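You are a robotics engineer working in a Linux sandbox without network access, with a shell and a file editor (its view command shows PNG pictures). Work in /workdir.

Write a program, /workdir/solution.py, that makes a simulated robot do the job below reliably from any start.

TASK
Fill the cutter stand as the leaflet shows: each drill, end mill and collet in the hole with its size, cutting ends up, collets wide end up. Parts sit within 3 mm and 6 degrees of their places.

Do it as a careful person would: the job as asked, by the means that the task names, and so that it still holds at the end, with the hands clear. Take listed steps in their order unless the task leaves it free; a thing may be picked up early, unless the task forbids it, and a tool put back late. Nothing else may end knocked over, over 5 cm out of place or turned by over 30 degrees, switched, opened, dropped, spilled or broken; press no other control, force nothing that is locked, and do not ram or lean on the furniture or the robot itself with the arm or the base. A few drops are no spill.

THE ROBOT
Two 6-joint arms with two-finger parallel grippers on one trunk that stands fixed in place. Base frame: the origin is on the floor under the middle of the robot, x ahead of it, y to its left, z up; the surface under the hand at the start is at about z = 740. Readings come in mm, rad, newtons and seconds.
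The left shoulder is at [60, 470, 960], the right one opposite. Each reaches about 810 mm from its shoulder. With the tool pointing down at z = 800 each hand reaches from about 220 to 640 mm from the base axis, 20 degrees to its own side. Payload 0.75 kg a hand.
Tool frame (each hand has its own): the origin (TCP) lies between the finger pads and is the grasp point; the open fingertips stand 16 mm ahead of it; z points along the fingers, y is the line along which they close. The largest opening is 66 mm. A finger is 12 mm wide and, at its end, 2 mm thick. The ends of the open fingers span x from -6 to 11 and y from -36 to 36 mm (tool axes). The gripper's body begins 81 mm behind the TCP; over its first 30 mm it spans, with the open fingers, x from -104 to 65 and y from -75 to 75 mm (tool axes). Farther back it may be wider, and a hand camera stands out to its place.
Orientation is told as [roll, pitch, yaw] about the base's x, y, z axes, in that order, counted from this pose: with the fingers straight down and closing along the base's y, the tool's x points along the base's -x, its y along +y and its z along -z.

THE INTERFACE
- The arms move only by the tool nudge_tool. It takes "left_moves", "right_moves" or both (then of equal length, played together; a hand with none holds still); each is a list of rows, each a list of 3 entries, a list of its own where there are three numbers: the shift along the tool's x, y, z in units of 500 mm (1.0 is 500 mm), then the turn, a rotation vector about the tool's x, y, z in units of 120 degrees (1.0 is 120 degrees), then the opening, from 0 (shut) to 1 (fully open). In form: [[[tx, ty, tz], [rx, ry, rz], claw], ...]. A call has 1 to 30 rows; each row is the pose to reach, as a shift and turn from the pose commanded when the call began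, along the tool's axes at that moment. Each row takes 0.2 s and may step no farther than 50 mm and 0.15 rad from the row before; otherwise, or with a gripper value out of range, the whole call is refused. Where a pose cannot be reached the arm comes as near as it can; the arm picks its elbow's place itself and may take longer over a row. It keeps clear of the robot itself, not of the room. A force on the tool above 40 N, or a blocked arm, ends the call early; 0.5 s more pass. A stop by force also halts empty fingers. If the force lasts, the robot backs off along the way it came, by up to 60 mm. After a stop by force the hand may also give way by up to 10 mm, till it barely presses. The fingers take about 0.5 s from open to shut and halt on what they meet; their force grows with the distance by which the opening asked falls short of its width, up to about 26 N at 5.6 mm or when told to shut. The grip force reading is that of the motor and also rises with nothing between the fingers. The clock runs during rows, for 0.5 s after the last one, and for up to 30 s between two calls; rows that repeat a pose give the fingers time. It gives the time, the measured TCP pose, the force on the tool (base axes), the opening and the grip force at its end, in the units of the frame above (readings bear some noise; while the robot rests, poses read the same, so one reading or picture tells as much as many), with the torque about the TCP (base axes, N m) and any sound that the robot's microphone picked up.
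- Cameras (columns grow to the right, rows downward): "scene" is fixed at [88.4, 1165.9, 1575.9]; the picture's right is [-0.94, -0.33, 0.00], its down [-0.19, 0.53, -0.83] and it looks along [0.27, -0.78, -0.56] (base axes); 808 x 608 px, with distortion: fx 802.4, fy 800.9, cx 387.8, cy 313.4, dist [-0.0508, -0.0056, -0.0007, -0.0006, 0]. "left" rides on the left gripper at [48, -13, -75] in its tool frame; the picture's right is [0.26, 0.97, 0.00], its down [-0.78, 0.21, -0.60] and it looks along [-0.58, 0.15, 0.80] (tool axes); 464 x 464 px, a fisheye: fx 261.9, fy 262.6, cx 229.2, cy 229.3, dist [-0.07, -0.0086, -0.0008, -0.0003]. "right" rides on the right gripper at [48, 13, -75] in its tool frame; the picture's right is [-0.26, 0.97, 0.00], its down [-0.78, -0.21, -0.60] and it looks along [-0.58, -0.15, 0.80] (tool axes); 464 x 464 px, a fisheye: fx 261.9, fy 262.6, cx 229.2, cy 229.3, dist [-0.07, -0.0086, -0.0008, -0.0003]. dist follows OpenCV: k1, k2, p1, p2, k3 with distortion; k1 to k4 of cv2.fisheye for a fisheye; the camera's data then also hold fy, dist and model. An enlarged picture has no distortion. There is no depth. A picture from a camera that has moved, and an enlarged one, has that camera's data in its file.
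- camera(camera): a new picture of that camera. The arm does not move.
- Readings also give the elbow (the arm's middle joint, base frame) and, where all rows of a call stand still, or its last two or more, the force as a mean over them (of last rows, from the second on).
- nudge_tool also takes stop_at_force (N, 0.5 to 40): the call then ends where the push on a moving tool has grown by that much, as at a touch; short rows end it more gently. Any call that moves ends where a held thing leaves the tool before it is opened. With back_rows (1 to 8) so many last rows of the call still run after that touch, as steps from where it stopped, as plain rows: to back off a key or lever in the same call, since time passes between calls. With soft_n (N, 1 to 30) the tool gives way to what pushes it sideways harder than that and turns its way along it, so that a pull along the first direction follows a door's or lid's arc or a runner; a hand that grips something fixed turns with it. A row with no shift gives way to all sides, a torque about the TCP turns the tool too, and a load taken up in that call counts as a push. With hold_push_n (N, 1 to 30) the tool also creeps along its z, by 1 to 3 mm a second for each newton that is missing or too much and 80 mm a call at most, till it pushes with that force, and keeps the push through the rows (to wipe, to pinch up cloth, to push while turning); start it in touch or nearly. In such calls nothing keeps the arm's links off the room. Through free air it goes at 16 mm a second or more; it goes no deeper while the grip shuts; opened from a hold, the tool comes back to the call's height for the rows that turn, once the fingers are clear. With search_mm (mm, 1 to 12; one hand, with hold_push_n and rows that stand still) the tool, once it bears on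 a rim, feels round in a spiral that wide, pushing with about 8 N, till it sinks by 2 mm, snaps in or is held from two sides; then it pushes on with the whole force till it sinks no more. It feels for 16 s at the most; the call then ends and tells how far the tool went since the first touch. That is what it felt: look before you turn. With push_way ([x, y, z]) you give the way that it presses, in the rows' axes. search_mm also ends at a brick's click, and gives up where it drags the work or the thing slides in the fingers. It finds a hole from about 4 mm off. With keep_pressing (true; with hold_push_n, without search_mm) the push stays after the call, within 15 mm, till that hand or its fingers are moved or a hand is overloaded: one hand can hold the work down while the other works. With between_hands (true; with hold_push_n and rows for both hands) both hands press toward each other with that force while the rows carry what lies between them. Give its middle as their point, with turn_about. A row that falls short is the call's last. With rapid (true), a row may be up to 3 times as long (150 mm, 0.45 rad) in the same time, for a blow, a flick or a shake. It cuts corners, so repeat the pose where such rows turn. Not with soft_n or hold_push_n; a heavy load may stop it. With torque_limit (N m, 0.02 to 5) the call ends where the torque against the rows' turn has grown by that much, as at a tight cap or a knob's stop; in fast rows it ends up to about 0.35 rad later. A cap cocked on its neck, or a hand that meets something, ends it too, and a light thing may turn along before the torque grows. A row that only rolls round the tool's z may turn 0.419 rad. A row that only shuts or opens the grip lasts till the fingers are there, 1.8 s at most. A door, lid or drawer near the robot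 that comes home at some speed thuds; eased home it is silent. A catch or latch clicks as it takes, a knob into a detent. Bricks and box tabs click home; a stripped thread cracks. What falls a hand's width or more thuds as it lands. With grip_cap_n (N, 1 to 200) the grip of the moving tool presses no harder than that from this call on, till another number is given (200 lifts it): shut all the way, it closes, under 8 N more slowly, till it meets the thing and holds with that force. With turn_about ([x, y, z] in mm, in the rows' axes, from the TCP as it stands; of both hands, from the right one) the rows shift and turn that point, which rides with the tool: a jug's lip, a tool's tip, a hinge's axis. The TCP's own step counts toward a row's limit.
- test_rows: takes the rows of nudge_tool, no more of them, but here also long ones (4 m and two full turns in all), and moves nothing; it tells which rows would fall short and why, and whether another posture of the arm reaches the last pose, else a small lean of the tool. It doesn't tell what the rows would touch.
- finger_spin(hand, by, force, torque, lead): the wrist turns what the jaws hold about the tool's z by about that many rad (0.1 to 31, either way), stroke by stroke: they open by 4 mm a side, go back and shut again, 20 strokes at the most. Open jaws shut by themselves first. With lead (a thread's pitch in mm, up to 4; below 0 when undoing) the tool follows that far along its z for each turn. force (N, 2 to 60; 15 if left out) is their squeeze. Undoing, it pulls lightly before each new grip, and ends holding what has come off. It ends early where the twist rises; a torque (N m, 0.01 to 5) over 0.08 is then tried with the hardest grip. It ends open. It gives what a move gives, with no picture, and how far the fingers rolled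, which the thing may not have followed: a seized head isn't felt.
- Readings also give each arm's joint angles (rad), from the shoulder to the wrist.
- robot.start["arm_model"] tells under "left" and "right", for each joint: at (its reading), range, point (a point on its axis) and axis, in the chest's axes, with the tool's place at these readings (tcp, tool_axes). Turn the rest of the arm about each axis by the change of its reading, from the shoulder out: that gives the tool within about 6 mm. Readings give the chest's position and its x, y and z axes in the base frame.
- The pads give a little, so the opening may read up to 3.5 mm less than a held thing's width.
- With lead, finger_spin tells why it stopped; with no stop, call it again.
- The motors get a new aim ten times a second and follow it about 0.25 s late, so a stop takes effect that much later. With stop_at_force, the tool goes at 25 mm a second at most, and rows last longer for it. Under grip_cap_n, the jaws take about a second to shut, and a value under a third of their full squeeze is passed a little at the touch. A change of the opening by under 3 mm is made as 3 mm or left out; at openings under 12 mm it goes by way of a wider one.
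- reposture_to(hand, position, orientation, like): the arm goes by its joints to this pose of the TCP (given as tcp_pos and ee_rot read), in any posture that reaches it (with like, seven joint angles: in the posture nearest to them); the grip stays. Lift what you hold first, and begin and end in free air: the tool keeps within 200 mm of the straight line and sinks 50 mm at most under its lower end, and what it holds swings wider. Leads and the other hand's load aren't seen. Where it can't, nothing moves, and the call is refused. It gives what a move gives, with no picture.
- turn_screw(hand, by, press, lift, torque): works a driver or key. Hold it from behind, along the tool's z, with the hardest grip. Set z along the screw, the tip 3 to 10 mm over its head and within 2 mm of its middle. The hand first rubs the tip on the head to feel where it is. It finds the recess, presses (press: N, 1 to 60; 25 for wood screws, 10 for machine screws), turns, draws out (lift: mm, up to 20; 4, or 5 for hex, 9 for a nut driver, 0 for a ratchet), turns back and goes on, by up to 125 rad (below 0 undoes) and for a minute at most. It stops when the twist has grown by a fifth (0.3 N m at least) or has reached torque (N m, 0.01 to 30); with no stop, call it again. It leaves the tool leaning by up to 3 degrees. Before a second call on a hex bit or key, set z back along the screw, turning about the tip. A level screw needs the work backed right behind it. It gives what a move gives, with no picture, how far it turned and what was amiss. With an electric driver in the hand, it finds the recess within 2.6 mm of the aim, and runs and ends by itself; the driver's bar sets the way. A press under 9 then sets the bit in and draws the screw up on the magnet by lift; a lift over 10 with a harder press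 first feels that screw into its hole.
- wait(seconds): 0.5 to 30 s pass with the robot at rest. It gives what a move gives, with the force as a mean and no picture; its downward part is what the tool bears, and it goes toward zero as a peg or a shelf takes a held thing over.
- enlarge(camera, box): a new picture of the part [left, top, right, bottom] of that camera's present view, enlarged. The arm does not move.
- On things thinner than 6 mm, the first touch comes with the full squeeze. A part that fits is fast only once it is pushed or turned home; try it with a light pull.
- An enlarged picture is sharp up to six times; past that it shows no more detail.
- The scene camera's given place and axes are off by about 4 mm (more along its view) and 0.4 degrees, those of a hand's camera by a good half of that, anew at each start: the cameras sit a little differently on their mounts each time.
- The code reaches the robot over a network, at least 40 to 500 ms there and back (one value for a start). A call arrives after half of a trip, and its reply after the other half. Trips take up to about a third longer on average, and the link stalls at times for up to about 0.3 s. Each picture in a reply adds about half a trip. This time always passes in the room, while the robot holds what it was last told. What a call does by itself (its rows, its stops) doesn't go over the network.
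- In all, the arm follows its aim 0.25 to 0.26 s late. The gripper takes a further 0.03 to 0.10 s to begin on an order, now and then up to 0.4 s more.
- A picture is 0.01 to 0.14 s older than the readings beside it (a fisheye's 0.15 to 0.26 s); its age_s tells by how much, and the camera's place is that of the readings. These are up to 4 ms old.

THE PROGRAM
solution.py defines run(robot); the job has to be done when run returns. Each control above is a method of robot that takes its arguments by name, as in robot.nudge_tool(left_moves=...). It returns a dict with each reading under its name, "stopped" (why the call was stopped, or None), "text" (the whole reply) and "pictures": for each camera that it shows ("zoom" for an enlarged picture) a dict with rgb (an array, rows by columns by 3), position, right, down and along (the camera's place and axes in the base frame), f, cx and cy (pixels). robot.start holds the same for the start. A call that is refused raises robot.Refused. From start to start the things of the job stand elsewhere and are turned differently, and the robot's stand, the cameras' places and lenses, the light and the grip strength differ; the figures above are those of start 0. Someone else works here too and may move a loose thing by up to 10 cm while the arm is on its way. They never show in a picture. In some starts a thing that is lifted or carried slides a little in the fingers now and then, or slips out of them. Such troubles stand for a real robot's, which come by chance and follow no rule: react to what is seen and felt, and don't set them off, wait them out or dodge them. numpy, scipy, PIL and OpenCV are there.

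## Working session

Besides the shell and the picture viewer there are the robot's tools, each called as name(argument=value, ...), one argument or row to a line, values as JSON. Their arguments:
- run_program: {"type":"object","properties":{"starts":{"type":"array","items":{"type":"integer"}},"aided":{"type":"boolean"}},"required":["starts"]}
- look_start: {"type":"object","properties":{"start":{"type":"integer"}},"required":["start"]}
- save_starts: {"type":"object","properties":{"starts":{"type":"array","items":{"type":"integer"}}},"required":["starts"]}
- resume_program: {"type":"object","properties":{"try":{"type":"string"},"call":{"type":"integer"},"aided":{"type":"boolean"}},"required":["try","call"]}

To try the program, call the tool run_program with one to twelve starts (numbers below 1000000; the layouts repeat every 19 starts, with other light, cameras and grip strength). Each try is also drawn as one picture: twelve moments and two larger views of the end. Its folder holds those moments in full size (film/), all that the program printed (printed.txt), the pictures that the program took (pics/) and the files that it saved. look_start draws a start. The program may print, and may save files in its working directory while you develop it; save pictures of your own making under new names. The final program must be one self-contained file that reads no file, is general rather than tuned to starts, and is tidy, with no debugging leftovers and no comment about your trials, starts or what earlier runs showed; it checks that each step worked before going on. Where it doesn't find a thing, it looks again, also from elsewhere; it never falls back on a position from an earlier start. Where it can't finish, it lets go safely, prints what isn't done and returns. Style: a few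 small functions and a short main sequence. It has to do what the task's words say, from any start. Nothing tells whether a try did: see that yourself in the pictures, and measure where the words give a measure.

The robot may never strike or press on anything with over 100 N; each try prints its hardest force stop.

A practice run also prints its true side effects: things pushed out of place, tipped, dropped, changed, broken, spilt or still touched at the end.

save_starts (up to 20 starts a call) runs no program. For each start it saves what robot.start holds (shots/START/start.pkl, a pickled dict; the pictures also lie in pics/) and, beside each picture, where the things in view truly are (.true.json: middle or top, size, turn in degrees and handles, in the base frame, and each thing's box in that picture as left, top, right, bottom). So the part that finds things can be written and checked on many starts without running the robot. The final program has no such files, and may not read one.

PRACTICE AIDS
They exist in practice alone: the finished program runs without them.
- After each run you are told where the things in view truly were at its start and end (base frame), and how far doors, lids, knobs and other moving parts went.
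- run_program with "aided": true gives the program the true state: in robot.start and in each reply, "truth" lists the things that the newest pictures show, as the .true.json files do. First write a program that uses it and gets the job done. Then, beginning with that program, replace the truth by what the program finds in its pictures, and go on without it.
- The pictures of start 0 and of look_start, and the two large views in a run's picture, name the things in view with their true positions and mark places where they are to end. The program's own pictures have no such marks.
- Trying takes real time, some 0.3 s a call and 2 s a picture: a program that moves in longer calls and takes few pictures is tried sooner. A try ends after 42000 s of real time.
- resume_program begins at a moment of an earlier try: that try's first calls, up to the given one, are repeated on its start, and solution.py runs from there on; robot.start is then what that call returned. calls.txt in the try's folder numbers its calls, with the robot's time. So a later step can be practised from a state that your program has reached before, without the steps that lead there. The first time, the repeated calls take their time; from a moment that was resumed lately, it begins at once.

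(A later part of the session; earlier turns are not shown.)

View /workdir/v/a.png

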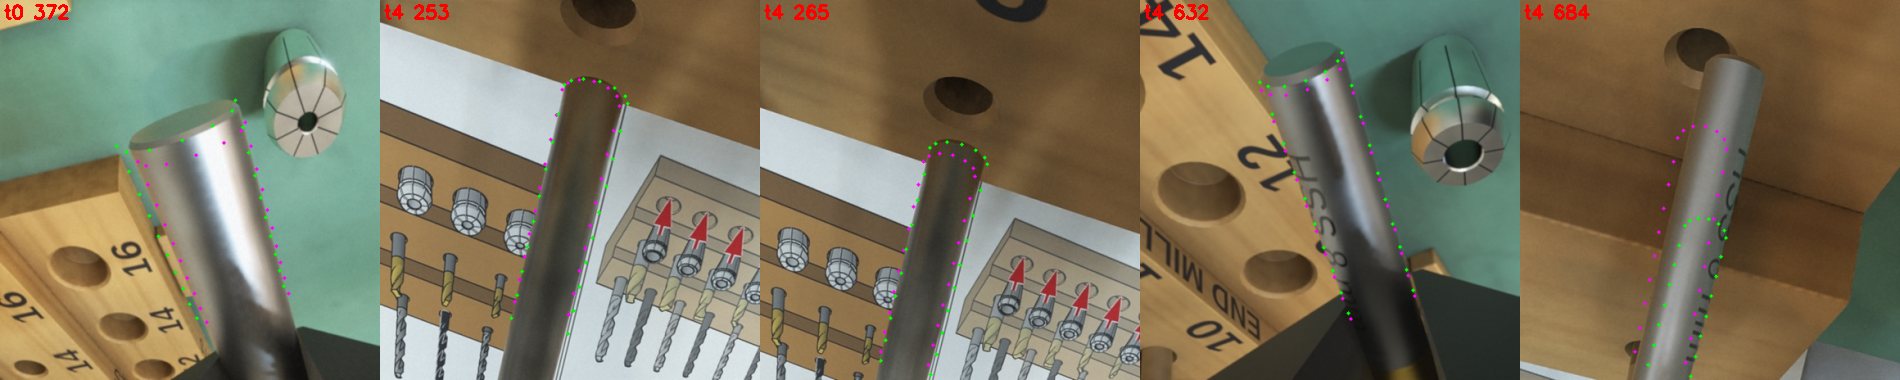

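```bash
cd /workdir; ls; wc -l src/*; cat src/10_head.py src/20_geometry.py src/30_pictures.py
```

```text
dev
pics
runs
shots
solution.py
src
start0
v
   37 src/10_head.py
   18 src/15_glyphs.py
  121 src/20_geometry.py
  125 src/30_pictures.py
   30 src/32_board.py
   91 src/35_room.py
  108 src/36_finding.py
  261 src/40_arm.py
  129 src/45_outline.py
  104 src/50_plan.py
   45 src/55_setup.py
   96 src/56_survey.py
   61 src/58_checks.py
  226 src/60_steps.py
   38 src/70_main.py
 1490 total
"""Fill the cutter stand as its leaflet shows: drills, then end mills, then collets.

Lengths are in mm. Places are told in the stand's frame: its origin is under the stand's middle,
on the mat, with x toward the drills' row, y toward the small sizes and z up.
"""
import contextlib
import copy
import functools
from dataclasses import dataclass

import cv2
import numpy as np
from scipy.optimize import least_squares
from scipy.spatial.transform import Rotation

MAX_OPENING = 66.0
MAT_HEIGHT = 754.0

# The parts, named by kind and size, and the stand's holes
DRILL, MILL, COLLET = "drill", "end mill", "collet"
HOLES = {**{(DRILL, 6 + i): np.array([57.0, 111 - 37 * i, 50]) for i in range(7)},
         **{(MILL, 6 + 2 * i): np.array([7.0, 105 - 42 * i, 36]) for i in range(6)},
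         **{(COLLET, 6 + 2 * i): np.array([-43.0, 105 - 42 * i, 22]) for i in range(6)}}
HOLE_DEPTH = {DRILL: 30.5, MILL: 20.5, COLLET: 14.0}
LENGTHS = dict(zip(HOLES, [93, 109, 117, 125, 133, 142, 151, 57, 63, 72, 83, 87, 92] + [34] * 6))
COLLET_RADIUS = 13.0
LABEL_OFFSET = np.array([-23.0, 0, 0])

# The board and what is fixed to it, as boxes (lowest corner, highest corner)
MAT = np.array([[-190, -405, -14], [130, 407, 0]], float)
STEPS = np.array([[[x, -135, 0], [x + 50, 135, top]] for x, top in ((-75, 22), (-25, 36), (25, 50))], float)
RAILS = {DRILL: np.array([[[x - 5, 162, 0], [x + 5, 405, 18]] for x in (-62.5, -2.5)]),
         MILL: np.array([[[x - 5, -399, 0], [x + 5, -167, 18]] for x in (21.5, 57.5)])}
TRAYS = np.array([[[x - 18, -372, 0], [x + 18, -179, 7]] for x in (-129, -64)], float)
CLEATS = np.array([[[-20, y - 5, 0], [20, y + 5, 10]] for y in (-141, 141)]
                  + [[[-86, y - 20, 0], [-76, y + 20, 10]] for y in (-75, 75)], float)
WOOD = np.vstack([STEPS, *RAILS.values(), TRAYS, CLEATS])


# ---------------------------------------------------------------- geometry

EX, EY, EZ = np.eye(3)


def unit(v):
    return v / np.linalg.norm(v, axis=-1, keepdims=True)


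def turn(axis, angle=1.0):
    """Rotation matrices for one or many rotation vectors axis * angle."""
    vectors = np.asarray(angle, float)[..., None] * axis
    return Rotation.from_rotvec(vectors.reshape(-1, 3)).as_matrix().reshape(vectors.shape + (3,))


def turn_of(R):
    return Rotation.from_matrix(R).as_rotvec()


def pose(R, p):
    R, p = np.asarray(R, float), np.asarray(p, float)
    T = np.zeros(np.broadcast_shapes(R.shape[:-2], p.shape[:-1]) + (4, 4))
    T[..., :3, :3], T[..., :3, 3], T[..., 3, 3] = R, p, 1
    return T


def inverse(T):
    return np.linalg.inv(T)


def apply(T, points):
    """Points carried by a pose; many poses give one set of points each."""
    points = np.asarray(points, float)
    if points.ndim == 1:
        return T[..., :3, :3] @ points + T[..., :3, 3]
    return points @ np.swapaxes(T[..., :3, :3], -1, -2) + T[..., None, :3, 3]


def shifted(T, by):
    return pose(T[..., :3, :3], T[..., :3, 3] + by)


def drawn_back(T, by):
    return shifted(T, -by * T[..., :3, 2])


def between(A, B, share):
    """Poses on the straight way from A to B."""
    R = turn(turn_of(B[:3, :3] @ A[:3, :3].T), share) @ A[:3, :3]
    return pose(R, A[:3, 3] + np.asarray(share)[..., None] * (B[:3, 3] - A[:3, 3]))


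def facing(yaw, tilt, roll=0.0):
    """Tool axes (degrees): fingers down, rolled, tilted toward the heading yaw."""
    yaw, tilt, roll = np.radians(np.broadcast_arrays(yaw, tilt, roll))
    return turn(EZ, yaw) @ turn(EY, -tilt) @ turn(EZ, roll) @ np.diag([-1.0, 1, -1])


def choices(*ranges):
    return [a.ravel() for a in np.meshgrid(*ranges, indexing="ij")]


# ---------------------------------------------------------------- kinematics
# Joints: waist, shoulder and elbow pitch, forearm roll, wrist bend, tool roll.

TOOL_AXES = np.array([[0, 0, 1], [0, 1, 0], [-1, 0, 0.0]])


def link_axes(q):
    upper = turn(EZ, q[..., 0]) @ turn(EY, q[..., 1])
    fore = upper @ turn(EY, q[..., 2])
    rolled = fore @ turn(EX, q[..., 3])
    return upper, fore, rolled, rolled @ turn(EY, q[..., 4]) @ turn(EX, q[..., 5])


def forward(links, q):
    """The tool's pose as seen from the shoulder."""
    upper, fore, _, hand = link_axes(q)
    return pose(hand @ TOOL_AXES,
                links[0] * upper[..., 0] + links[1] * fore[..., 0] + links[2] * hand[..., 0])


def backward(links, T):
    """Joint angles, elbow up; a pose out of reach gives a straight elbow."""
    wrist = T[..., :3, 3] - links[2] * T[..., :3, 2]
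    far = np.linalg.norm(wrist, axis=-1)
    elbow = np.arccos(np.clip((far**2 - links[0]**2 - links[1]**2) / (2 * links[0] * links[1]), -1, 1))
    waist = np.arctan2(wrist[..., 1], wrist[..., 0])
    shoulder = -np.arcsin(wrist[..., 2] / far) - np.arctan2(
        links[1] * np.sin(elbow), links[0] + links[1] * np.cos(elbow))
    fore = turn(EZ, waist) @ turn(EY, shoulder + elbow)
    W = np.swapaxes(fore, -1, -2) @ T[..., :3, :3] @ TOOL_AXES.T
    return np.stack([waist, shoulder, elbow, np.arctan2(W[..., 1, 0], -W[..., 2, 0]),
                     np.arccos(np.clip(W[..., 0, 0], -1, 1)), np.arctan2(W[..., 0, 1], W[..., 0, 2])], -1)


def jacobian(links, q):
    """The shift (m) and the turn about the shoulder that each joint gives the tool, in columns."""
    steps = forward(links, q + 1e-5 * np.eye(6)) @ inverse(forward(links, q))
    return np.c_[steps[:, :3, 3] / 1000, turn_of(steps[:, :3, :3])].T / 1e-5


def weight_torque(q):
    """Roughly what the arm's own weight does to each joint, in N m."""
    upper, fore, rolled, hand = link_axes(q)
    m3 = 0.9 * (90 * hand[..., 0] + 15 * hand[..., 2])
    m2 = m3 + 420 * fore[..., 0]
    m1 = m2 + 686 * upper[..., 0]
    pairs = [(m1, EZ), (m1, upper[..., 1]), (m2, upper[..., 1]),
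             (m3, fore[..., 0]), (m3, rolled[..., 1]), (m3, hand[..., 0])]
    return np.stack([(np.cross(m, -9.81e-3 * EZ) * axis).sum(-1) for m, axis in pairs], -1)


def joint_room(q):
    """How far (rad) the joints stay from their limits, a straight elbow or wrist, and too low a forearm."""
    low = np.array([-1.55, -2.9, 0.2, -2.9, 0.25, -2.95])
    high = np.array([1.55, -0.17, 2.8, 2.9, 2.15, 2.95])
    wrist_height = -300 * (np.sin(q[..., 1]) + np.sin(q[..., 1] + q[..., 2]))
    return np.minimum(np.minimum(q - low, high - q).min(-1), (wrist_height + 95) / 150)


# ---------------------------------------------------------------- pictures

def camera_pose(picture):
    axes = np.array([picture["right"], picture["down"], picture["along"]]).T
    return pose(Rotation.from_matrix(axes).as_matrix(), picture["position"])


class View:
    """A picture with its lens and the place of its camera."""

    def __init__(self, picture, place):
        self.lens, self.place = picture, place
        self.q = self.tool = self.opening = self.tint = None  # set for a hand's camera
        self.rgb = picture["rgb"].astype(np.float32)
        self.centre = np.array([picture["cx"], picture["cy"]])
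        self.focal = np.array([picture["f"], picture.get("fy", picture["f"])])

    def told_in(self, frame):
        """The same view, with places told in another frame."""
        view = copy.copy(self)
        view.place, view.tool = inverse(frame) @ self.place, inverse(frame) @ self.tool
        return view

    def pixels(self, points):
        return project(self.lens, apply(inverse(self.place), points))

    def rays(self, pixels):
        """Unit directions, in the camera's axes, of a hand camera's pixels."""
        xy = (pixels - self.centre) / self.focal
        if self.lens.get("model") == "fisheye":
            xy = cv2.fisheye.undistortPoints(xy.reshape(-1, 1, 2), np.eye(3), np.array(self.lens["dist"]))
            xy = xy.reshape(pixels.shape)
        return unit(np.concatenate([xy, np.ones_like(xy[..., :1])], -1))

    def sample(self, points, image=None):
        """The picture's values at a 2-d array of points in the room."""
        uv = self.pixels(points).astype(np.float32)
        return cv2.remap(self.rgb if image is None else image, uv[..., 0], uv[..., 1], cv2.INTER_LINEAR)

    def shows(self, points, border=4):
        uv, size = self.pixels(points), np.array(self.rgb.shape[1::-1])
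        inside = ((uv > border) & (uv < size - 1 - border)).all(-1)
        if self.lens.get("model") == "fisheye":
            inside &= np.linalg.norm(uv - self.centre, axis=-1) < 0.53 * size[0]
        return inside

    def sees(self, points):
        """Whether points are in a hand camera's picture and not behind the fingers."""
        eye = apply(inverse(self.tool), self.place[:3, 3])
        ray = apply(inverse(self.tool), points) - eye
        at_tips = eye + ray * (16 - eye[2]) / np.maximum(ray[..., 2:], 1e-3)
        between_fingers = (np.abs(at_tips[..., 1]) < self.opening / 2 - 3) & (at_tips[..., 0] > -70)
        return self.shows(points) & ((at_tips[..., 0] > 12) | between_fingers)


def project(lens, points):
    """Pixels of points given in the camera's axes."""
    xy, depth = points[..., :2], points[..., 2:]
    k = lens.get("dist")
    if lens.get("model") == "fisheye":
        r = np.linalg.norm(xy, axis=-1, keepdims=True) + 1e-9
        a = np.minimum(np.arctan2(r, depth), 1.5)
        xy = xy / r * a * (1 + k[0] * a**2 + k[1] * a**4 + k[2] * a**6 + k[3] * a**8)
    else:
        xy = np.clip(xy / np.maximum(depth, 1e-3), -1.8, 1.8)
        if k is not None:
            r2 = (xy**2).sum(-1, keepdims=True)
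            xy = xy * (1 + k[0] * r2 + k[1] * r2**2)
    return xy * [lens["f"], lens.get("fy", lens["f"])] + [lens["cx"], lens["cy"]]


def patch(centre, rows, columns, step):
    """A level grid of points as seen from above: rows run toward -x, columns toward -y."""
    x, y = np.meshgrid((rows / 2 - 0.5 - np.arange(rows)) * step,
                       (columns / 2 - 0.5 - np.arange(columns)) * step, indexing="ij")
    return np.dstack([x, y, 0 * x]) + centre


def vertex(a, b, c):
    """Where the parabola through three evenly spaced values peaks, from the middle one."""
    return np.clip(0.5 * (a - c) / np.minimum(a - 2 * b + c, -1e-9), -1, 1)


def best_match(image, template):
    """The template's shift from the image's middle (pixels, up and left) and its score."""
    score = np.nan_to_num(cv2.matchTemplate(image, template, cv2.TM_CCOEFF_NORMED))
    i, j = np.unravel_index(score[1:-1, 1:-1].argmax(), np.array(score.shape) - 2) + np.array([1, 1])
    found = np.array([i + vertex(*score[i - 1:i + 2, j]), j + vertex(*score[i, j - 1:j + 2])])
    return (np.array(score.shape) - 1) / 2 - found, score[i, j]


@functools.cache
def label_image(size, blur):
    text = str(size)
    ink = np.zeros((32, 10 + 20 * len(text)), np.float32)
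    for i, digit in enumerate(text):
        rows = [f"{int(GLYPHS[digit][k:k + 5], 16):020b}" for k in range(0, 140, 5)]
        left = 5 + 19.2 * i + 0.4 * (len(text) - 1)
        ink += cv2.warpAffine(np.array([list(map(int, r)) for r in rows], np.float32),
                              np.float32([[1, 0, left], [0, 1, 2]]), ink.shape[::-1])
    return cv2.GaussianBlur(1 - ink, (0, 0), blur)


def find_labels(view, reach):
    """The stand's size labels, sought within reach (mm): their places and where they appear."""
    red, pairs = np.ascontiguousarray(view.rgb[..., 0]), []
    for (_, size), hole in HOLES.items():
        place = hole + LABEL_OFFSET
        blur = 1.6 * np.linalg.norm(view.place[:3, 3] - place) / view.focal[0]
        template = label_image(size, round(float(np.clip(blur, 1, 2.4)), 1))
        if view.shows(place, 12) and unit(view.place[:3, 3] - place)[2] > 0.3:
            grid = patch(place, *(np.array(template.shape) + 4 * round(reach)), 0.5)
            shift, score = best_match(view.sample(grid, red), template)
            if score > 0.72:
                pairs.append((place, place + np.append(shift / 2, 0)))
    if not pairs:
        return np.zeros((0, 3)), np.zeros((0, 3))
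    places, seen = np.array(pairs).transpose(1, 0, 2)
    shift = seen - places
    allowed = 0.8 + 0.004 * reach * np.linalg.norm(places[:, None] - places, axis=2)
    agree = np.linalg.norm(shift[:, None] - shift, axis=2) < allowed
    keep = agree[agree.sum(1).argmax()]
    return places[keep], seen[keep]
```

```bash
cd /workdir; cat src/35_room.py src/40_arm.py
```

```text
# ---------------------------------------------------------------- parts and free room

class Trouble(Exception):
    """A step did not work; it may be tried again after a new look."""


@dataclass(eq=False)
class Part:
    kind: str
    size: int
    ends: np.ndarray = None  # middles of its foot and its top; None while its place is not known
    seated: bool = False
    taken_from: np.ndarray = None
    last_seen: tuple = (0, 0)

    def __str__(self):
        return f"{self.size} mm {self.kind}"

    @property
    def hole(self):
        return HOLES[self.kind, self.size]

    @property
    def length(self):
        return LENGTHS[self.kind, self.size]

    @property
    def radius(self):
        return COLLET_RADIUS if self.kind == COLLET else self.size / 2

    def lying(self, foot, axis):
        return np.array([foot, foot + self.length * axis])

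    def lose(self):
        self.last_seen, self.ends, self.seated = self.ends.mean(0)[:2], None, False

    def home(self):
        return self.lying(self.hole - HOLE_DEPTH[self.kind] * EZ, EZ)


def axis_of(ends):
    return unit(ends[1] - ends[0])


@functools.cache
def hand_balls(sign, opening):
    """Balls (x, y, z, radius) that fill the fingers, the body, the cameras and the wrist."""
    balls = []
    for back in (1.5, 4, 7, 11, 16, 22, 29, 38, 49, 62, 78):
        half, r = 5.0 + 0.3 * back, min(1.0 + 0.21 * back, 14)
        for x in np.linspace(r - half, half - r, 4 if back < 12 else 3 if back < 30 else 2):
            balls += [(x, side * (opening / 2 + 0.05 * back + r), 16 - back, r) for side in (-1, 1)]
    balls += [(x, y, -90, 14) for x in (-27, -5, 17) for y in np.linspace(-63, 63, 7)]
    balls += [(53, -13 * sign, -82, 17), (35, -13 * sign, -92, 14)]
    balls += [(x, y, -117, 27) for x in (-55, -76, -97) for y in (-14, 14)]
    return np.array(balls + [(0, 0, z, 42) for z in (-130, -165, -200)], float)


def rod_balls(ends, radius):
    count = int(np.linalg.norm(ends[1] - ends[0]) / max(radius, 5)) + 1
    inset = radius * axis_of(ends)
    return np.c_[np.linspace(ends[0] + inset, ends[1] - inset, count), np.full(count, radius)]


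def box_distance(points, boxes):
    p = points[..., None, :]
    return np.linalg.norm(np.maximum(np.maximum(boxes[:, 0] - p, p - boxes[:, 1]), 0), axis=-1).min(-1)


def rod_distance(points, ends, radius):
    offset, axis = points - ends.mean(0), axis_of(ends)
    along = offset @ axis
    across = np.sqrt(np.maximum((offset**2).sum(-1) - along**2, 0))
    return np.hypot(np.maximum(np.abs(along) - np.linalg.norm(ends[1] - ends[0]) / 2, 0),
                    np.maximum(across - radius, 0))


def ball_gap(points, radii, balls):
    return (np.linalg.norm(points[..., None, :] - balls[:, :3], axis=-1) - balls[:, 3]).min(-1) - radii


def clearance(T, balls, rods):
    """The least gap between balls that ride on the poses T and the table, board, leaflet and rods."""
    p = apply(T, balls[:, :3])
    leaflet = np.maximum.reduce([0.9 * (138 + 0.48 * (p[..., 2] + 14) - p[..., 0]),
                                 np.abs(p[..., 1]) - 240, p[..., 2] - 290])
    gaps = [p[..., 2] - MAT[0, 2], box_distance(p, np.vstack([WOOD, [MAT]])), leaflet]
    gaps += [rod_distance(p, ends, radius) for ends, radius in rods]
    return (np.min(gaps, axis=0) - balls[:, 3]).min(-1)


# ---------------------------------------------------------------- an arm

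# Spread of an arm's errors: shoulder shift and turn, joint zeros, joint flex, camera shift and turn.
ERROR_SPREAD = np.array([20, 20, 5, 0.004, 0.004, 0.05] + [1e-6, 0.02, 0.02, 0.04, 0.04, 0.04]
                        + [1e-6, 0.001, 0.002, 0.006, 0.006, 0.006] + [2.5, 2.5, 3.5, 0.004, 0.004, 0.004])
# How a joint trails its command: by its load (rad per N m), by friction (rad, and more under load), by chance.
SAG = np.array([0, 2.55, 2.45, 12.5, 6.7, 0]) / 1000
FRICTION = np.array([5.3, 3.2, 3.2, 3.6, 3.1, 4.5]) / 1000
FRICTION_BY_LOAD = 0.0011
JITTER = np.array([1.8, 2.2, 3.4, 4.5, 3.0, 4.5]) / 1000


class Arm:
    """One arm with its camera. Poses are true ones in the stand's frame, by a model fitted on the labels."""

    def __init__(self, robot, side, parts):
        self.robot, self.side, self.parts, self.reply = robot, side, parts, robot.start
        self.sign = 1 if side == "left" else -1
        model = robot.start["arm_model"][side]
        points = np.array([model["point"][i] for i in (1, 3, 5)] + [model["tcp"]])
        self.links = np.linalg.norm(np.diff(points, axis=0), axis=1)
        self.shoulder = pose(np.eye(3), points[0] + np.round(robot.start["chest position"]))
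        self.base = np.eye(4)
        self.errors = np.zeros(len(ERROR_SPREAD))
        self.mount, self.tint, self.sightings = None, None, []
        self.opening, self.friction, self.doubt = MAX_OPENING, FRICTION, np.eye(12) * 0.001**2
        self.guess_command()
        self.other = None
        self.held, self.grasp = None, None  # the part in the fingers and its ends in the tool's frame

    # What the readings mean

    def reading(self, name):
        return self.reply[f"{self.side}_{name}"]

    def read_pose(self):
        R = Rotation.from_euler("xyz", self.reading("ee_rot")).as_matrix()
        return pose(R @ facing(0, 0), self.reading("tcp_pos"))

    def joints(self):
        return backward(self.links, inverse(self.shoulder) @ self.read_pose())

    def root(self, errors):
        return self.base @ self.shoulder @ pose(turn(errors[3:6]), errors[:3])

    def tool(self, q=None, errors=None):
        """Where the tool truly is at these joint readings."""
        q = self.joints() if q is None else q
        e = self.errors if errors is None else errors
        return self.root(e) @ forward(self.links, q + e[6:12] + e[12:18] * weight_torque(q))

    def eye(self, errors=None):
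        """The camera's pose in the tool's frame."""
        e = self.errors if errors is None else errors
        return self.mount @ pose(turn(e[21:24]), e[18:21])

    def solve(self, T):
        """The joint readings at which the tool truly has this pose."""
        q = backward(self.links, inverse(self.root(self.errors)) @ T) - self.errors[6:12]
        return q - self.errors[12:18] * weight_torque(q)

    def refit(self):
        """Fit the arm's errors to all labels that its camera has seen."""
        q = np.array([s[0] for s in self.sightings])
        which = np.concatenate([[i] * len(s[1]) for i, s in enumerate(self.sightings)])
        places, rays = (np.vstack([s[k] for s in self.sightings]) for k in (1, 2))

        def misfit(x):
            errors = x * ERROR_SPREAD
            cameras = inverse(self.tool(q, errors) @ self.eye(errors))[which]
            miss = np.cross(rays, apply(cameras, places[:, None])[:, 0]).ravel() / 0.5
            return np.append(miss / (1 + miss**2 / 4) ** 0.25, x)

        self.errors = least_squares(misfit, self.errors / ERROR_SPREAD, method="lm", xtol=1e-4).x * ERROR_SPREAD

    # Looking

    def look(self):
        """A picture from the hand at rest."""
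        self.reply = self.robot.wait(seconds=0.5)
        return self.view_of(self.robot.camera(camera=self.side)["pictures"][self.side])

    def zoom(self, points, least=80):
        """An enlarged picture of some points in the room."""
        lens = self.robot.start["pictures"][self.side]
        uv = project(lens, apply(inverse(self.tool() @ self.eye()), points))
        half = np.clip(np.ptp(uv, axis=0).max() / 2, least / 2, 150)
        middle = np.clip((uv.min(0) + uv.max(0)) / 2, half, np.array(lens["rgb"].shape[1::-1]) - half)
        box = [int(v) for v in (*(middle - half), *(middle + half))]
        return self.view_of(self.robot.enlarge(camera=self.side, box=box)["pictures"]["zoom"])

    def view_of(self, picture):
        if self.mount is None:
            self.mount = inverse(self.read_pose()) @ camera_pose(picture)
        q = backward(self.links, inverse(self.shoulder) @ camera_pose(picture) @ inverse(self.mount))
        view = View(picture, self.tool(q) @ self.eye())
        self.tint = mat_tint(view.rgb, self.tint)
        view.q, view.tool, view.opening, view.tint = q, self.tool(q), self.reading("finger_gap"), self.tint
        return view

    def learn(self, view, reaches=(3,), least=3):
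        """Improve the model with the labels in a view; tells whether there were enough."""
        known, errors = self.sightings, self.errors
        for reach in reaches:
            places, seen = find_labels(view, reach)
            if len(places) < least:
                self.sightings, self.errors = known, errors
                break
            self.sightings = known + [(view.q, places, unit(apply(inverse(view.place), seen)))]
            self.refit()
            view.place = self.tool(view.q) @ self.eye()
        return self.sightings is not known

    # Free room

    def balls(self, opening=None):
        hand = hand_balls(self.sign, round(self.opening if opening is None else opening))
        return hand if self.held is None else np.vstack([hand, rod_balls(self.grasp, self.held.radius)])

    def obstacles(self, but=None):
        """The parts that lie or stand about, as rods."""
        return [(p.ends, p.radius) for p in self.parts
                if p.ends is not None and p not in (but, self.held, self.other.held)]

    def gap_to_other(self, T, balls):
        theirs, place = self.other.balls(), self.other.tool()
        if np.linalg.norm(T[..., :3, 3] - place[:3, 3], axis=-1).min() > 450:
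            return np.full(T.shape[:-2], np.inf)
        theirs = np.c_[apply(place, theirs[:, :3]), theirs[:, 3]]
        return ball_gap(apply(T, balls[:, :3]), balls[:, 3], theirs).min(-1)

    def leeway(self, q):
        T, balls = self.tool(q), self.balls()
        return np.minimum(clearance(T, balls, self.obstacles()), self.gap_to_other(T, balls))

    def is_free(self, start, end, margin):
        """Whether the way by the joints keeps the margin, or near its ends nearly as much room as they have."""
        far = np.linalg.norm(np.diff(self.tool(np.array([start, end]))[:, :3, 3], axis=0))
        far += 150 * np.abs(end - start).max()
        share = np.linspace(0, 1, int(far / 20) + 4)
        gaps = self.leeway(start + share[:, None] * (end - start))
        needed = np.minimum(gaps[0] - 1 + 0.08 * far * share, gaps[-1] - 1 + 0.08 * far * (1 - share))
        return (gaps >= np.minimum(needed, margin)).all()

    def route(self, T, margin):
        """The shortest free way to a pose, as joint readings, by way of raised poses where need be; or None."""
        def raised(T):
            back = unit((self.root(self.errors) - T)[:3, 3] * [1, 1, 0])
            q = self.solve(np.array([shifted(T, up * EZ + far * back) for up, far in (
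                (0, 0), (50, 0), (50, 20), (40, 70), (110, 30), (100, 140), (190, 80), (230, 170))]))
            return [q[0], *q[1:][(joint_room(q[1:]) > 0) & (self.leeway(q[1:]) > margin)]]

        outs, ins = raised(self.tool()), raised(T)
        free_outs = [q for q in outs if q is outs[0] or self.is_free(outs[0], q, margin)]
        free_ins = [q for q in ins if q is ins[0] or self.is_free(q, ins[0], margin)]
        ways = [np.array([outs[0], a, b, ins[0]]) for a in free_outs for b in free_ins]
        ways.sort(key=lambda way: np.linalg.norm(np.diff(way, axis=0), axis=1).sum())
        return next((list(way[1:]) for way in ways if self.is_free(way[1], way[2], margin)), None)

    # Moving

    def aim(self, q, way=0):
        """The command that holds the joints at these readings, or brings them there if they come that way."""
        torque = weight_torque(q)
        return q - SAG * torque + way * (self.friction + FRICTION_BY_LOAD * np.abs(torque))

    def guess_command(self):
        """Take the present command, which is never told, from the readings; later moves will refine it."""
        self.command = self.aim(self.joints())
        spread = jacobian(self.links, self.command) * 0.01
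        self.doubt[:6], self.doubt[:, :6] = 0, 0
        self.doubt[:6, :6] = spread @ spread.T

    def send(self, commands):
        """Run rows of joint commands; a call that stops early raises Trouble."""
        for first in range(0, len(commands), 30):
            chunk = np.array(commands[first:first + 30])
            steps = inverse(forward(self.links, self.command)) @ forward(self.links, chunk)
            rows = [[(T[:3, 3] / 500).tolist(), (np.degrees(turn_of(T[:3, :3])) / 120).tolist(),
                     float(self.opening / MAX_OPENING)] for T in steps]
            self.reply = self.other.reply = self.robot.nudge_tool(**{f"{self.side}_moves": rows})
            self.command = chunk[-1]
            if self.reply["stopped"] or "out of reach" in self.reply["text"]:
                self.guess_command()
                raise Trouble(f"the {self.side} arm stopped: {self.reply['stopped'] or 'out of reach'}")

    def follow(self, path, in_air=True):
        """Bring the joint readings along a path, leading each joint by what its friction holds back."""
        start = here = self.joints()
        if joint_room(np.array(path)).min() < min(-0.12, joint_room(start) - 0.02):
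            raise Trouble(f"the {self.side} arm cannot take that way")
        way, commands = np.zeros(6), []
        for q in path:
            moves = np.abs(q - here) > 0.0004
            way = np.where(moves, np.sign(q - here), way)
            if not commands:
                commands.append(self.aim(here, way))
            here = np.where(moves, q, here)
            commands.append(self.aim(here, way))
        self.send(self.in_small_steps(commands + commands[-1:] * 2 + [self.aim(here)]))
        if in_air:
            self.learn_lag(way, self.joints() - start, self.joints() - here)

    def in_small_steps(self, commands):
        rows = [self.command]
        for q in commands:
            step = inverse(forward(self.links, rows[-1])) @ forward(self.links, q)
            count = max(np.linalg.norm(step[:3, 3]) / 42, np.linalg.norm(turn_of(step[:3, :3])) / 0.125)
            rows += list(np.linspace(rows[-1], q, int(count) + 2)[1:])
        return rows[1:]

    def learn_lag(self, way, moved, missed):
        """Kalman update of the commanded pose and of the joints' friction, from how a move fell out."""
        telling = (way != 0) & ((np.abs(moved) > 0.002) | (missed * way < -0.002))
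        H = np.c_[inverse(jacobian(self.links, self.command)), -np.diag(way)][telling]
        self.doubt += np.eye(12) * 0.0001**2
        gain = self.doubt @ H.T @ inverse(H @ self.doubt @ H.T + np.diag(JITTER[telling] ** 2))
        change = gain @ missed[telling]
        self.doubt -= gain @ H @ self.doubt
        self.friction = self.friction + change[6:]
        self.command = backward(self.links, pose(turn(change[3:6]), 1000 * change[:3]) @ forward(self.links, self.command))

    def swing(self, stops):
        """Go through some joint readings, starting and stopping gently."""
        path = [self.joints()]
        for end in stops:
            start = path[-1]
            poses = forward(self.links, np.linspace(start, end, 9))
            length = np.linalg.norm(np.diff(poses[:, :3, 3], axis=0), axis=1).sum()
            if np.abs(end - start).max() > 0.004:
                count = int(max(length / 26, np.abs(end - start).max() / 0.085)) + 3
                share = 0.5 - 0.5 * np.cos(np.linspace(0, np.pi, count + 1)[1:])
                path += list(start + share[:, None] * (end - start))
        if len(path) > 1:
            self.follow(path[1:])

    def go(self, T, margin=22.0):
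        """Go to a pose, keeping clear of everything known."""
        way = self.route(T, margin) or self.route(T, margin / 2)
        if way is None:
            raise Trouble(f"the {self.side} arm finds no free way")
        self.swing(way)

    def slide(self, T, step=6.0, in_air=True):
        """Go to a pose along a straight line."""
        start = self.tool()
        length = np.linalg.norm((T - start)[:3, 3]) + 150 * np.linalg.norm(turn_of(T[:3, :3] @ start[:3, :3].T))
        count = int(length / step) + 2
        self.follow(self.solve(between(start, T, np.arange(1, count + 1) / count)), in_air)

    def grip(self, opening):
        self.opening = float(np.clip(opening, 0, MAX_OPENING))
        self.send([self.command] * 4)

    def rest_joints(self):
        return backward(self.links, pose(facing(0, 0), [270, 0, 90]))

    def park(self):
        self.go(self.tool(self.rest_joints()))
```

```bash
cd /workdir; cat src/45_outline.py src/58_checks.py
```

```text
# ---------------------------------------------------------------- a cutter in the fingers

def edge_strength(profiles, step):
    """How sharply the colour changes along each profile (rows by samples by colours), from 0 to 1."""
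    slope = np.linalg.norm(np.gradient(profiles, axis=1), axis=2) / step
    return slope / (slope + 6)


def straight_edges(view, line, side, across, pixel):
    """The straight edges beside a line of points: each one's offsets at the line's ends, and its strength."""
    step = across[1] - across[0]
    strip = view.sample(line[:, None] + across[:, None] * side)
    strength = edge_strength(strip.reshape(len(line) // 5, 5, -1, 3).mean(1), step / pixel)
    share, slants = np.linspace(-0.5, 0.5, len(strength)), np.arange(-0.8, 0.8, step / np.ptp(across) * 2) * np.ptp(across) / 2
    votes = np.mean([np.interp(across + s * slants[:, None], across, row, 0, 0) for s, row in zip(share, strength)], 0)
    peaks = np.argwhere(votes[1:-1, 1:-1] == cv2.dilate(votes, np.ones((9, 5)))[1:-1, 1:-1]) + 1
    edges = []
    for i, j in peaks[np.argsort(-votes[tuple(peaks.T)])[:12]]:
        middle = across[j] + step * vertex(*votes[i, j - 1:j + 2])
        slant = slants[i] + step * vertex(*votes[i - 1:i + 2, j])
        edges.append((middle + slant * share[[0, -1]], votes[i, j]))
    return edges


def rim_points(eye, ends, radius, angles):
    """Points on a foot's rim; the angles (degrees) count from its side toward the eye."""
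    axis = axis_of(ends)
    side = unit(np.cross(axis, eye - ends[0]))
    angles = np.radians(angles)[:, None]
    return ends[0] + (radius - 0.15) * (np.cos(angles) * np.cross(side, axis) + np.sin(angles) * side)


class ShankFit:
    """Finds a held cutter in the tool's frame, from its shank's outline and from where it was thought to be."""

    def __init__(self, part, ends, spread):
        self.prior, self.radius, self.spread = ends, part.radius, np.array(spread)
        self.slimming = 0.3 if part.kind == DRILL else -0.9  # pixels by which its outline looks too narrow
        self.reach = (5 * EZ - ends[0]) @ axis_of(ends)
        self.x = np.zeros(5)  # in spreads: shift and lean across the pads; shift, swivel and slide along them
        self.cues = {}

    def ends(self, x=None):
        across, lean, shift, swivel, slide = (self.x if x is None else x) * self.spread
        axis = axis_of(self.prior)
        pivot, normal = self.prior[0] + self.reach * axis, np.cross(axis, EY)
        R = turn(swivel * EY + lean * normal)
        return (self.prior + slide * axis - pivot) @ R.T + pivot + across * EY + shift * normal

    def misfit(self, x):
        return np.concatenate([x[:2], x[2:] / (1 + x[2:] ** 2 / 4) ** 0.25] + [cue(x) for cue in self.cues.values()])

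    def add(self, name, cue):
        self.cues[name] = cue
        fits = [least_squares(self.misfit, self.x + [0, 0, 0, swivel, 0], method="lm") for swivel in (0, -6, 6)]
        self.x = min(fits, key=lambda fit: fit.cost).x

    def use_sides(self, view, stretch, leeway):
        """Take in the two sides along a stretch of the shank, sought within leeway (mm); tells the weaker one's strength."""
        eye, ends = view.place[:3, 3], self.ends()
        axis = axis_of(ends)
        side = unit(np.cross(axis, eye - ends[0]))
        line = ends[0] + np.linspace(*stretch, 100)[:, None] * axis
        pixel = 1 / np.linalg.norm(view.pixels(line[50] + side) - view.pixels(line[50]))

        def offsets(x):
            ends = self.ends(x)
            normal = unit(np.cross(axis_of(ends), eye - ends[0]))
            toward = np.cross(normal, axis_of(ends))
            sine = self.radius / ((eye - ends[0]) @ toward)
            planes = [normal * np.sqrt(1 - sine**2) + sign * sine * toward for sign in (-1, 1)]
            return np.concatenate([(eye - line[[2, -3]]) @ n / (side @ n) for n in planes])

        def errors(expected, seen):
            miss = (expected - seen).reshape(2, 2)
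            width = miss[1] - miss[0] - self.slimming * pixel
            return np.append(miss.mean(0) / 0.4, [width.mean(), width[1] - width[0]]) / pixel

        across = np.arange(-leeway, leeway, 0.4 * pixel)
        left, right = (straight_edges(view, line, side, across + sign * self.radius, pixel) for sign in (-1, 1))
        expected = offsets(self.x)
        slopes = np.array([errors(offsets(self.x + d), offsets(self.x - d)) for d in np.eye(5) / 2]).T * [2, 2, 2, 7, 2]
        weight = inverse(np.eye(4) + slopes @ slopes.T)

        def worth(pair):
            miss = errors(expected, np.append(pair[0][0], pair[1][0]))
            return pair[0][1] + pair[1][1] - 0.04 * miss @ weight @ miss

        (a, first), (b, second) = max(((a, b) for a in left for b in right), key=worth)
        self.add("sides", lambda x: errors(offsets(x), np.append(a, b)))
        return min(first, second)

    def scan(self, view, angle, start, stop):
        """The foot's rim about an angle, moved along the shank pixel by half pixel: its points and the edges there."""
        axis = axis_of(self.ends())
        rim = rim_points(view.place[:3, 3], self.ends(), self.radius, angle + np.linspace(-62, 62, 25))
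        pixel = 1 / np.linalg.norm(view.pixels(rim[12] + axis) - view.pixels(rim[12]))
        points = rim[:, None] + np.arange(start, stop, -0.5 * pixel)[:, None] * axis
        return points[12], view.sample(points), pixel

    def add_foot(self, view, angle, point, pixel):
        eye, axis = view.place[:3, 3], axis_of(self.ends())
        ray = unit(point - eye)
        normal = unit(axis - (axis @ ray) * ray) / (0.1 + 0.3 * pixel)
        self.add("foot", lambda x: (rim_points(eye, self.ends(x), self.radius, [angle]) - eye) @ normal)

    def use_outer_rim(self, view, leeway):
        """Take in where the foot stands out against the mat, sought within leeway (mm); tells how sharply."""
        ends = self.ends()
        angle = 0 if (view.place[:3, 3] - ends[0]) @ axis_of(ends) > 0 else 180
        points, colours, pixel = self.scan(view, angle, leeway, -leeway)
        strength = edge_strength(colours, 0.5).mean(0)
        best = (strength - 0.15 * np.linspace(-1, 1, len(points)) ** 2).argmax()
        self.add_foot(view, angle, points[best], pixel)
        return strength[best]

    def use_first_rim(self, view, inside):
        """Take in the first edge met along the plain shank, from `inside` the foot on; tells whether there is one."""
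        points, colours, pixel = self.scan(view, 0, inside, -14)
        colours = cv2.GaussianBlur(colours, (0, 0), sigmaX=2.5, sigmaY=1.5)
        slope = np.median(np.linalg.norm(np.gradient(colours, axis=1), axis=2), 0)
        grain = max(np.median(slope[:len(slope) // 2]), 0.12)
        needed = np.minimum(5 + 0.6 * np.abs(np.linspace(inside, -14, len(slope))), 10)
        edges = np.flatnonzero(view.shows(points) & (slope > needed * grain))
        if len(edges):
            self.add_foot(view, 0, points[edges[0] + slope[edges[0]:edges[0] + 8].argmax()], pixel)
        return len(edges) > 0


# ---------------------------------------------------------------- checks

def fits_gap(arm, part, slack=2.5):
    return abs(arm.reading("finger_gap") + 1.2 - 2 * part.radius) < (3.0 if part.kind == COLLET else slack)


def check_place(arm, part, T):
    """From above the pose T for taking a part, see that it is still there, and just where."""
    view = arm.look()
    if part.kind == COLLET:
        found = find_bores(view, part.ends[1], 12, 0.5)
        if found and identify_collet(arm, found[0][0]) is part:
            return
    else:
        fit = ShankFit(part, apply(inverse(T), part.ends), [2, 0.02, 0.7, 0.01, 2])
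        if fit.use_sides(view.told_in(T), (2, 25), 5) > 0.45 and fit.use_outer_rim(view.told_in(T), 7) > 0.55:
            part.ends = apply(T, fit.ends())
            return
    part.lose()
    raise Trouble(f"the {part} is not where it was")


def check_held(arm):
    if not fits_gap(arm, arm.held):
        raise Trouble(f"the {arm.held} has left the fingers")


def measure_shank(view, part, grasp):
    """A held cutter's ends in the tool's frame, from a close picture of its shank; None if it is not made out."""
    view, fit = view.told_in(view.tool), ShankFit(part, grasp, [1.2, 0.015, 1.3, 0.035, 1.5])
    length = min(30, fit.reach - 9)
    fit.use_sides(view, (length / 3, length), 4.5)
    for leeway in (2.5, 1.2):
        if not fit.use_first_rim(view, 0.65 * length):
            return None
        strength = fit.use_sides(view, (2, length), leeway)
    return fit.ends() if strength > 0.35 else None


def check_grasp(arm):
    """See that the part is still held, and measure how a cutter lies in the fingers."""
    arm.learn(arm.look(), least=2)
    check_held(arm)
    if arm.held.kind != COLLET:
        shank = apply(arm.tool(), arm.grasp[0] + np.outer([-8, 30], axis_of(arm.grasp)))
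        ends = measure_shank(arm.zoom(box_round(shank, arm.held.radius + 4)), arm.held, arm.grasp)
        arm.grasp = arm.grasp if ends is None else ends


def is_seated(arm, part):
    """Whether the hand's camera shows a part standing in its hole."""
    view, home = arm.look(), part.home()
    if part.kind == COLLET:
        return bool(find_bores(arm.zoom(box_round(home[1:], 17), 40), home[1], 4, 0.35))
    if part.kind == MILL:
        flutes = np.linspace(home[1] - 13 * EZ, home[1] - 3 * EZ, 10)[:, None] + np.outer(np.linspace(-2, 2, 9), EY)
        return metal(view, flutes)[1].mean() > 0.4
    fit = ShankFit(part, apply(inverse(view.tool), [part.hole, home[1]]), [0.8, 0.015, 0.8, 0.015, 0.1])
    return fit.use_sides(view.told_in(view.tool), (2, 40), 2.5) > 0.64
```

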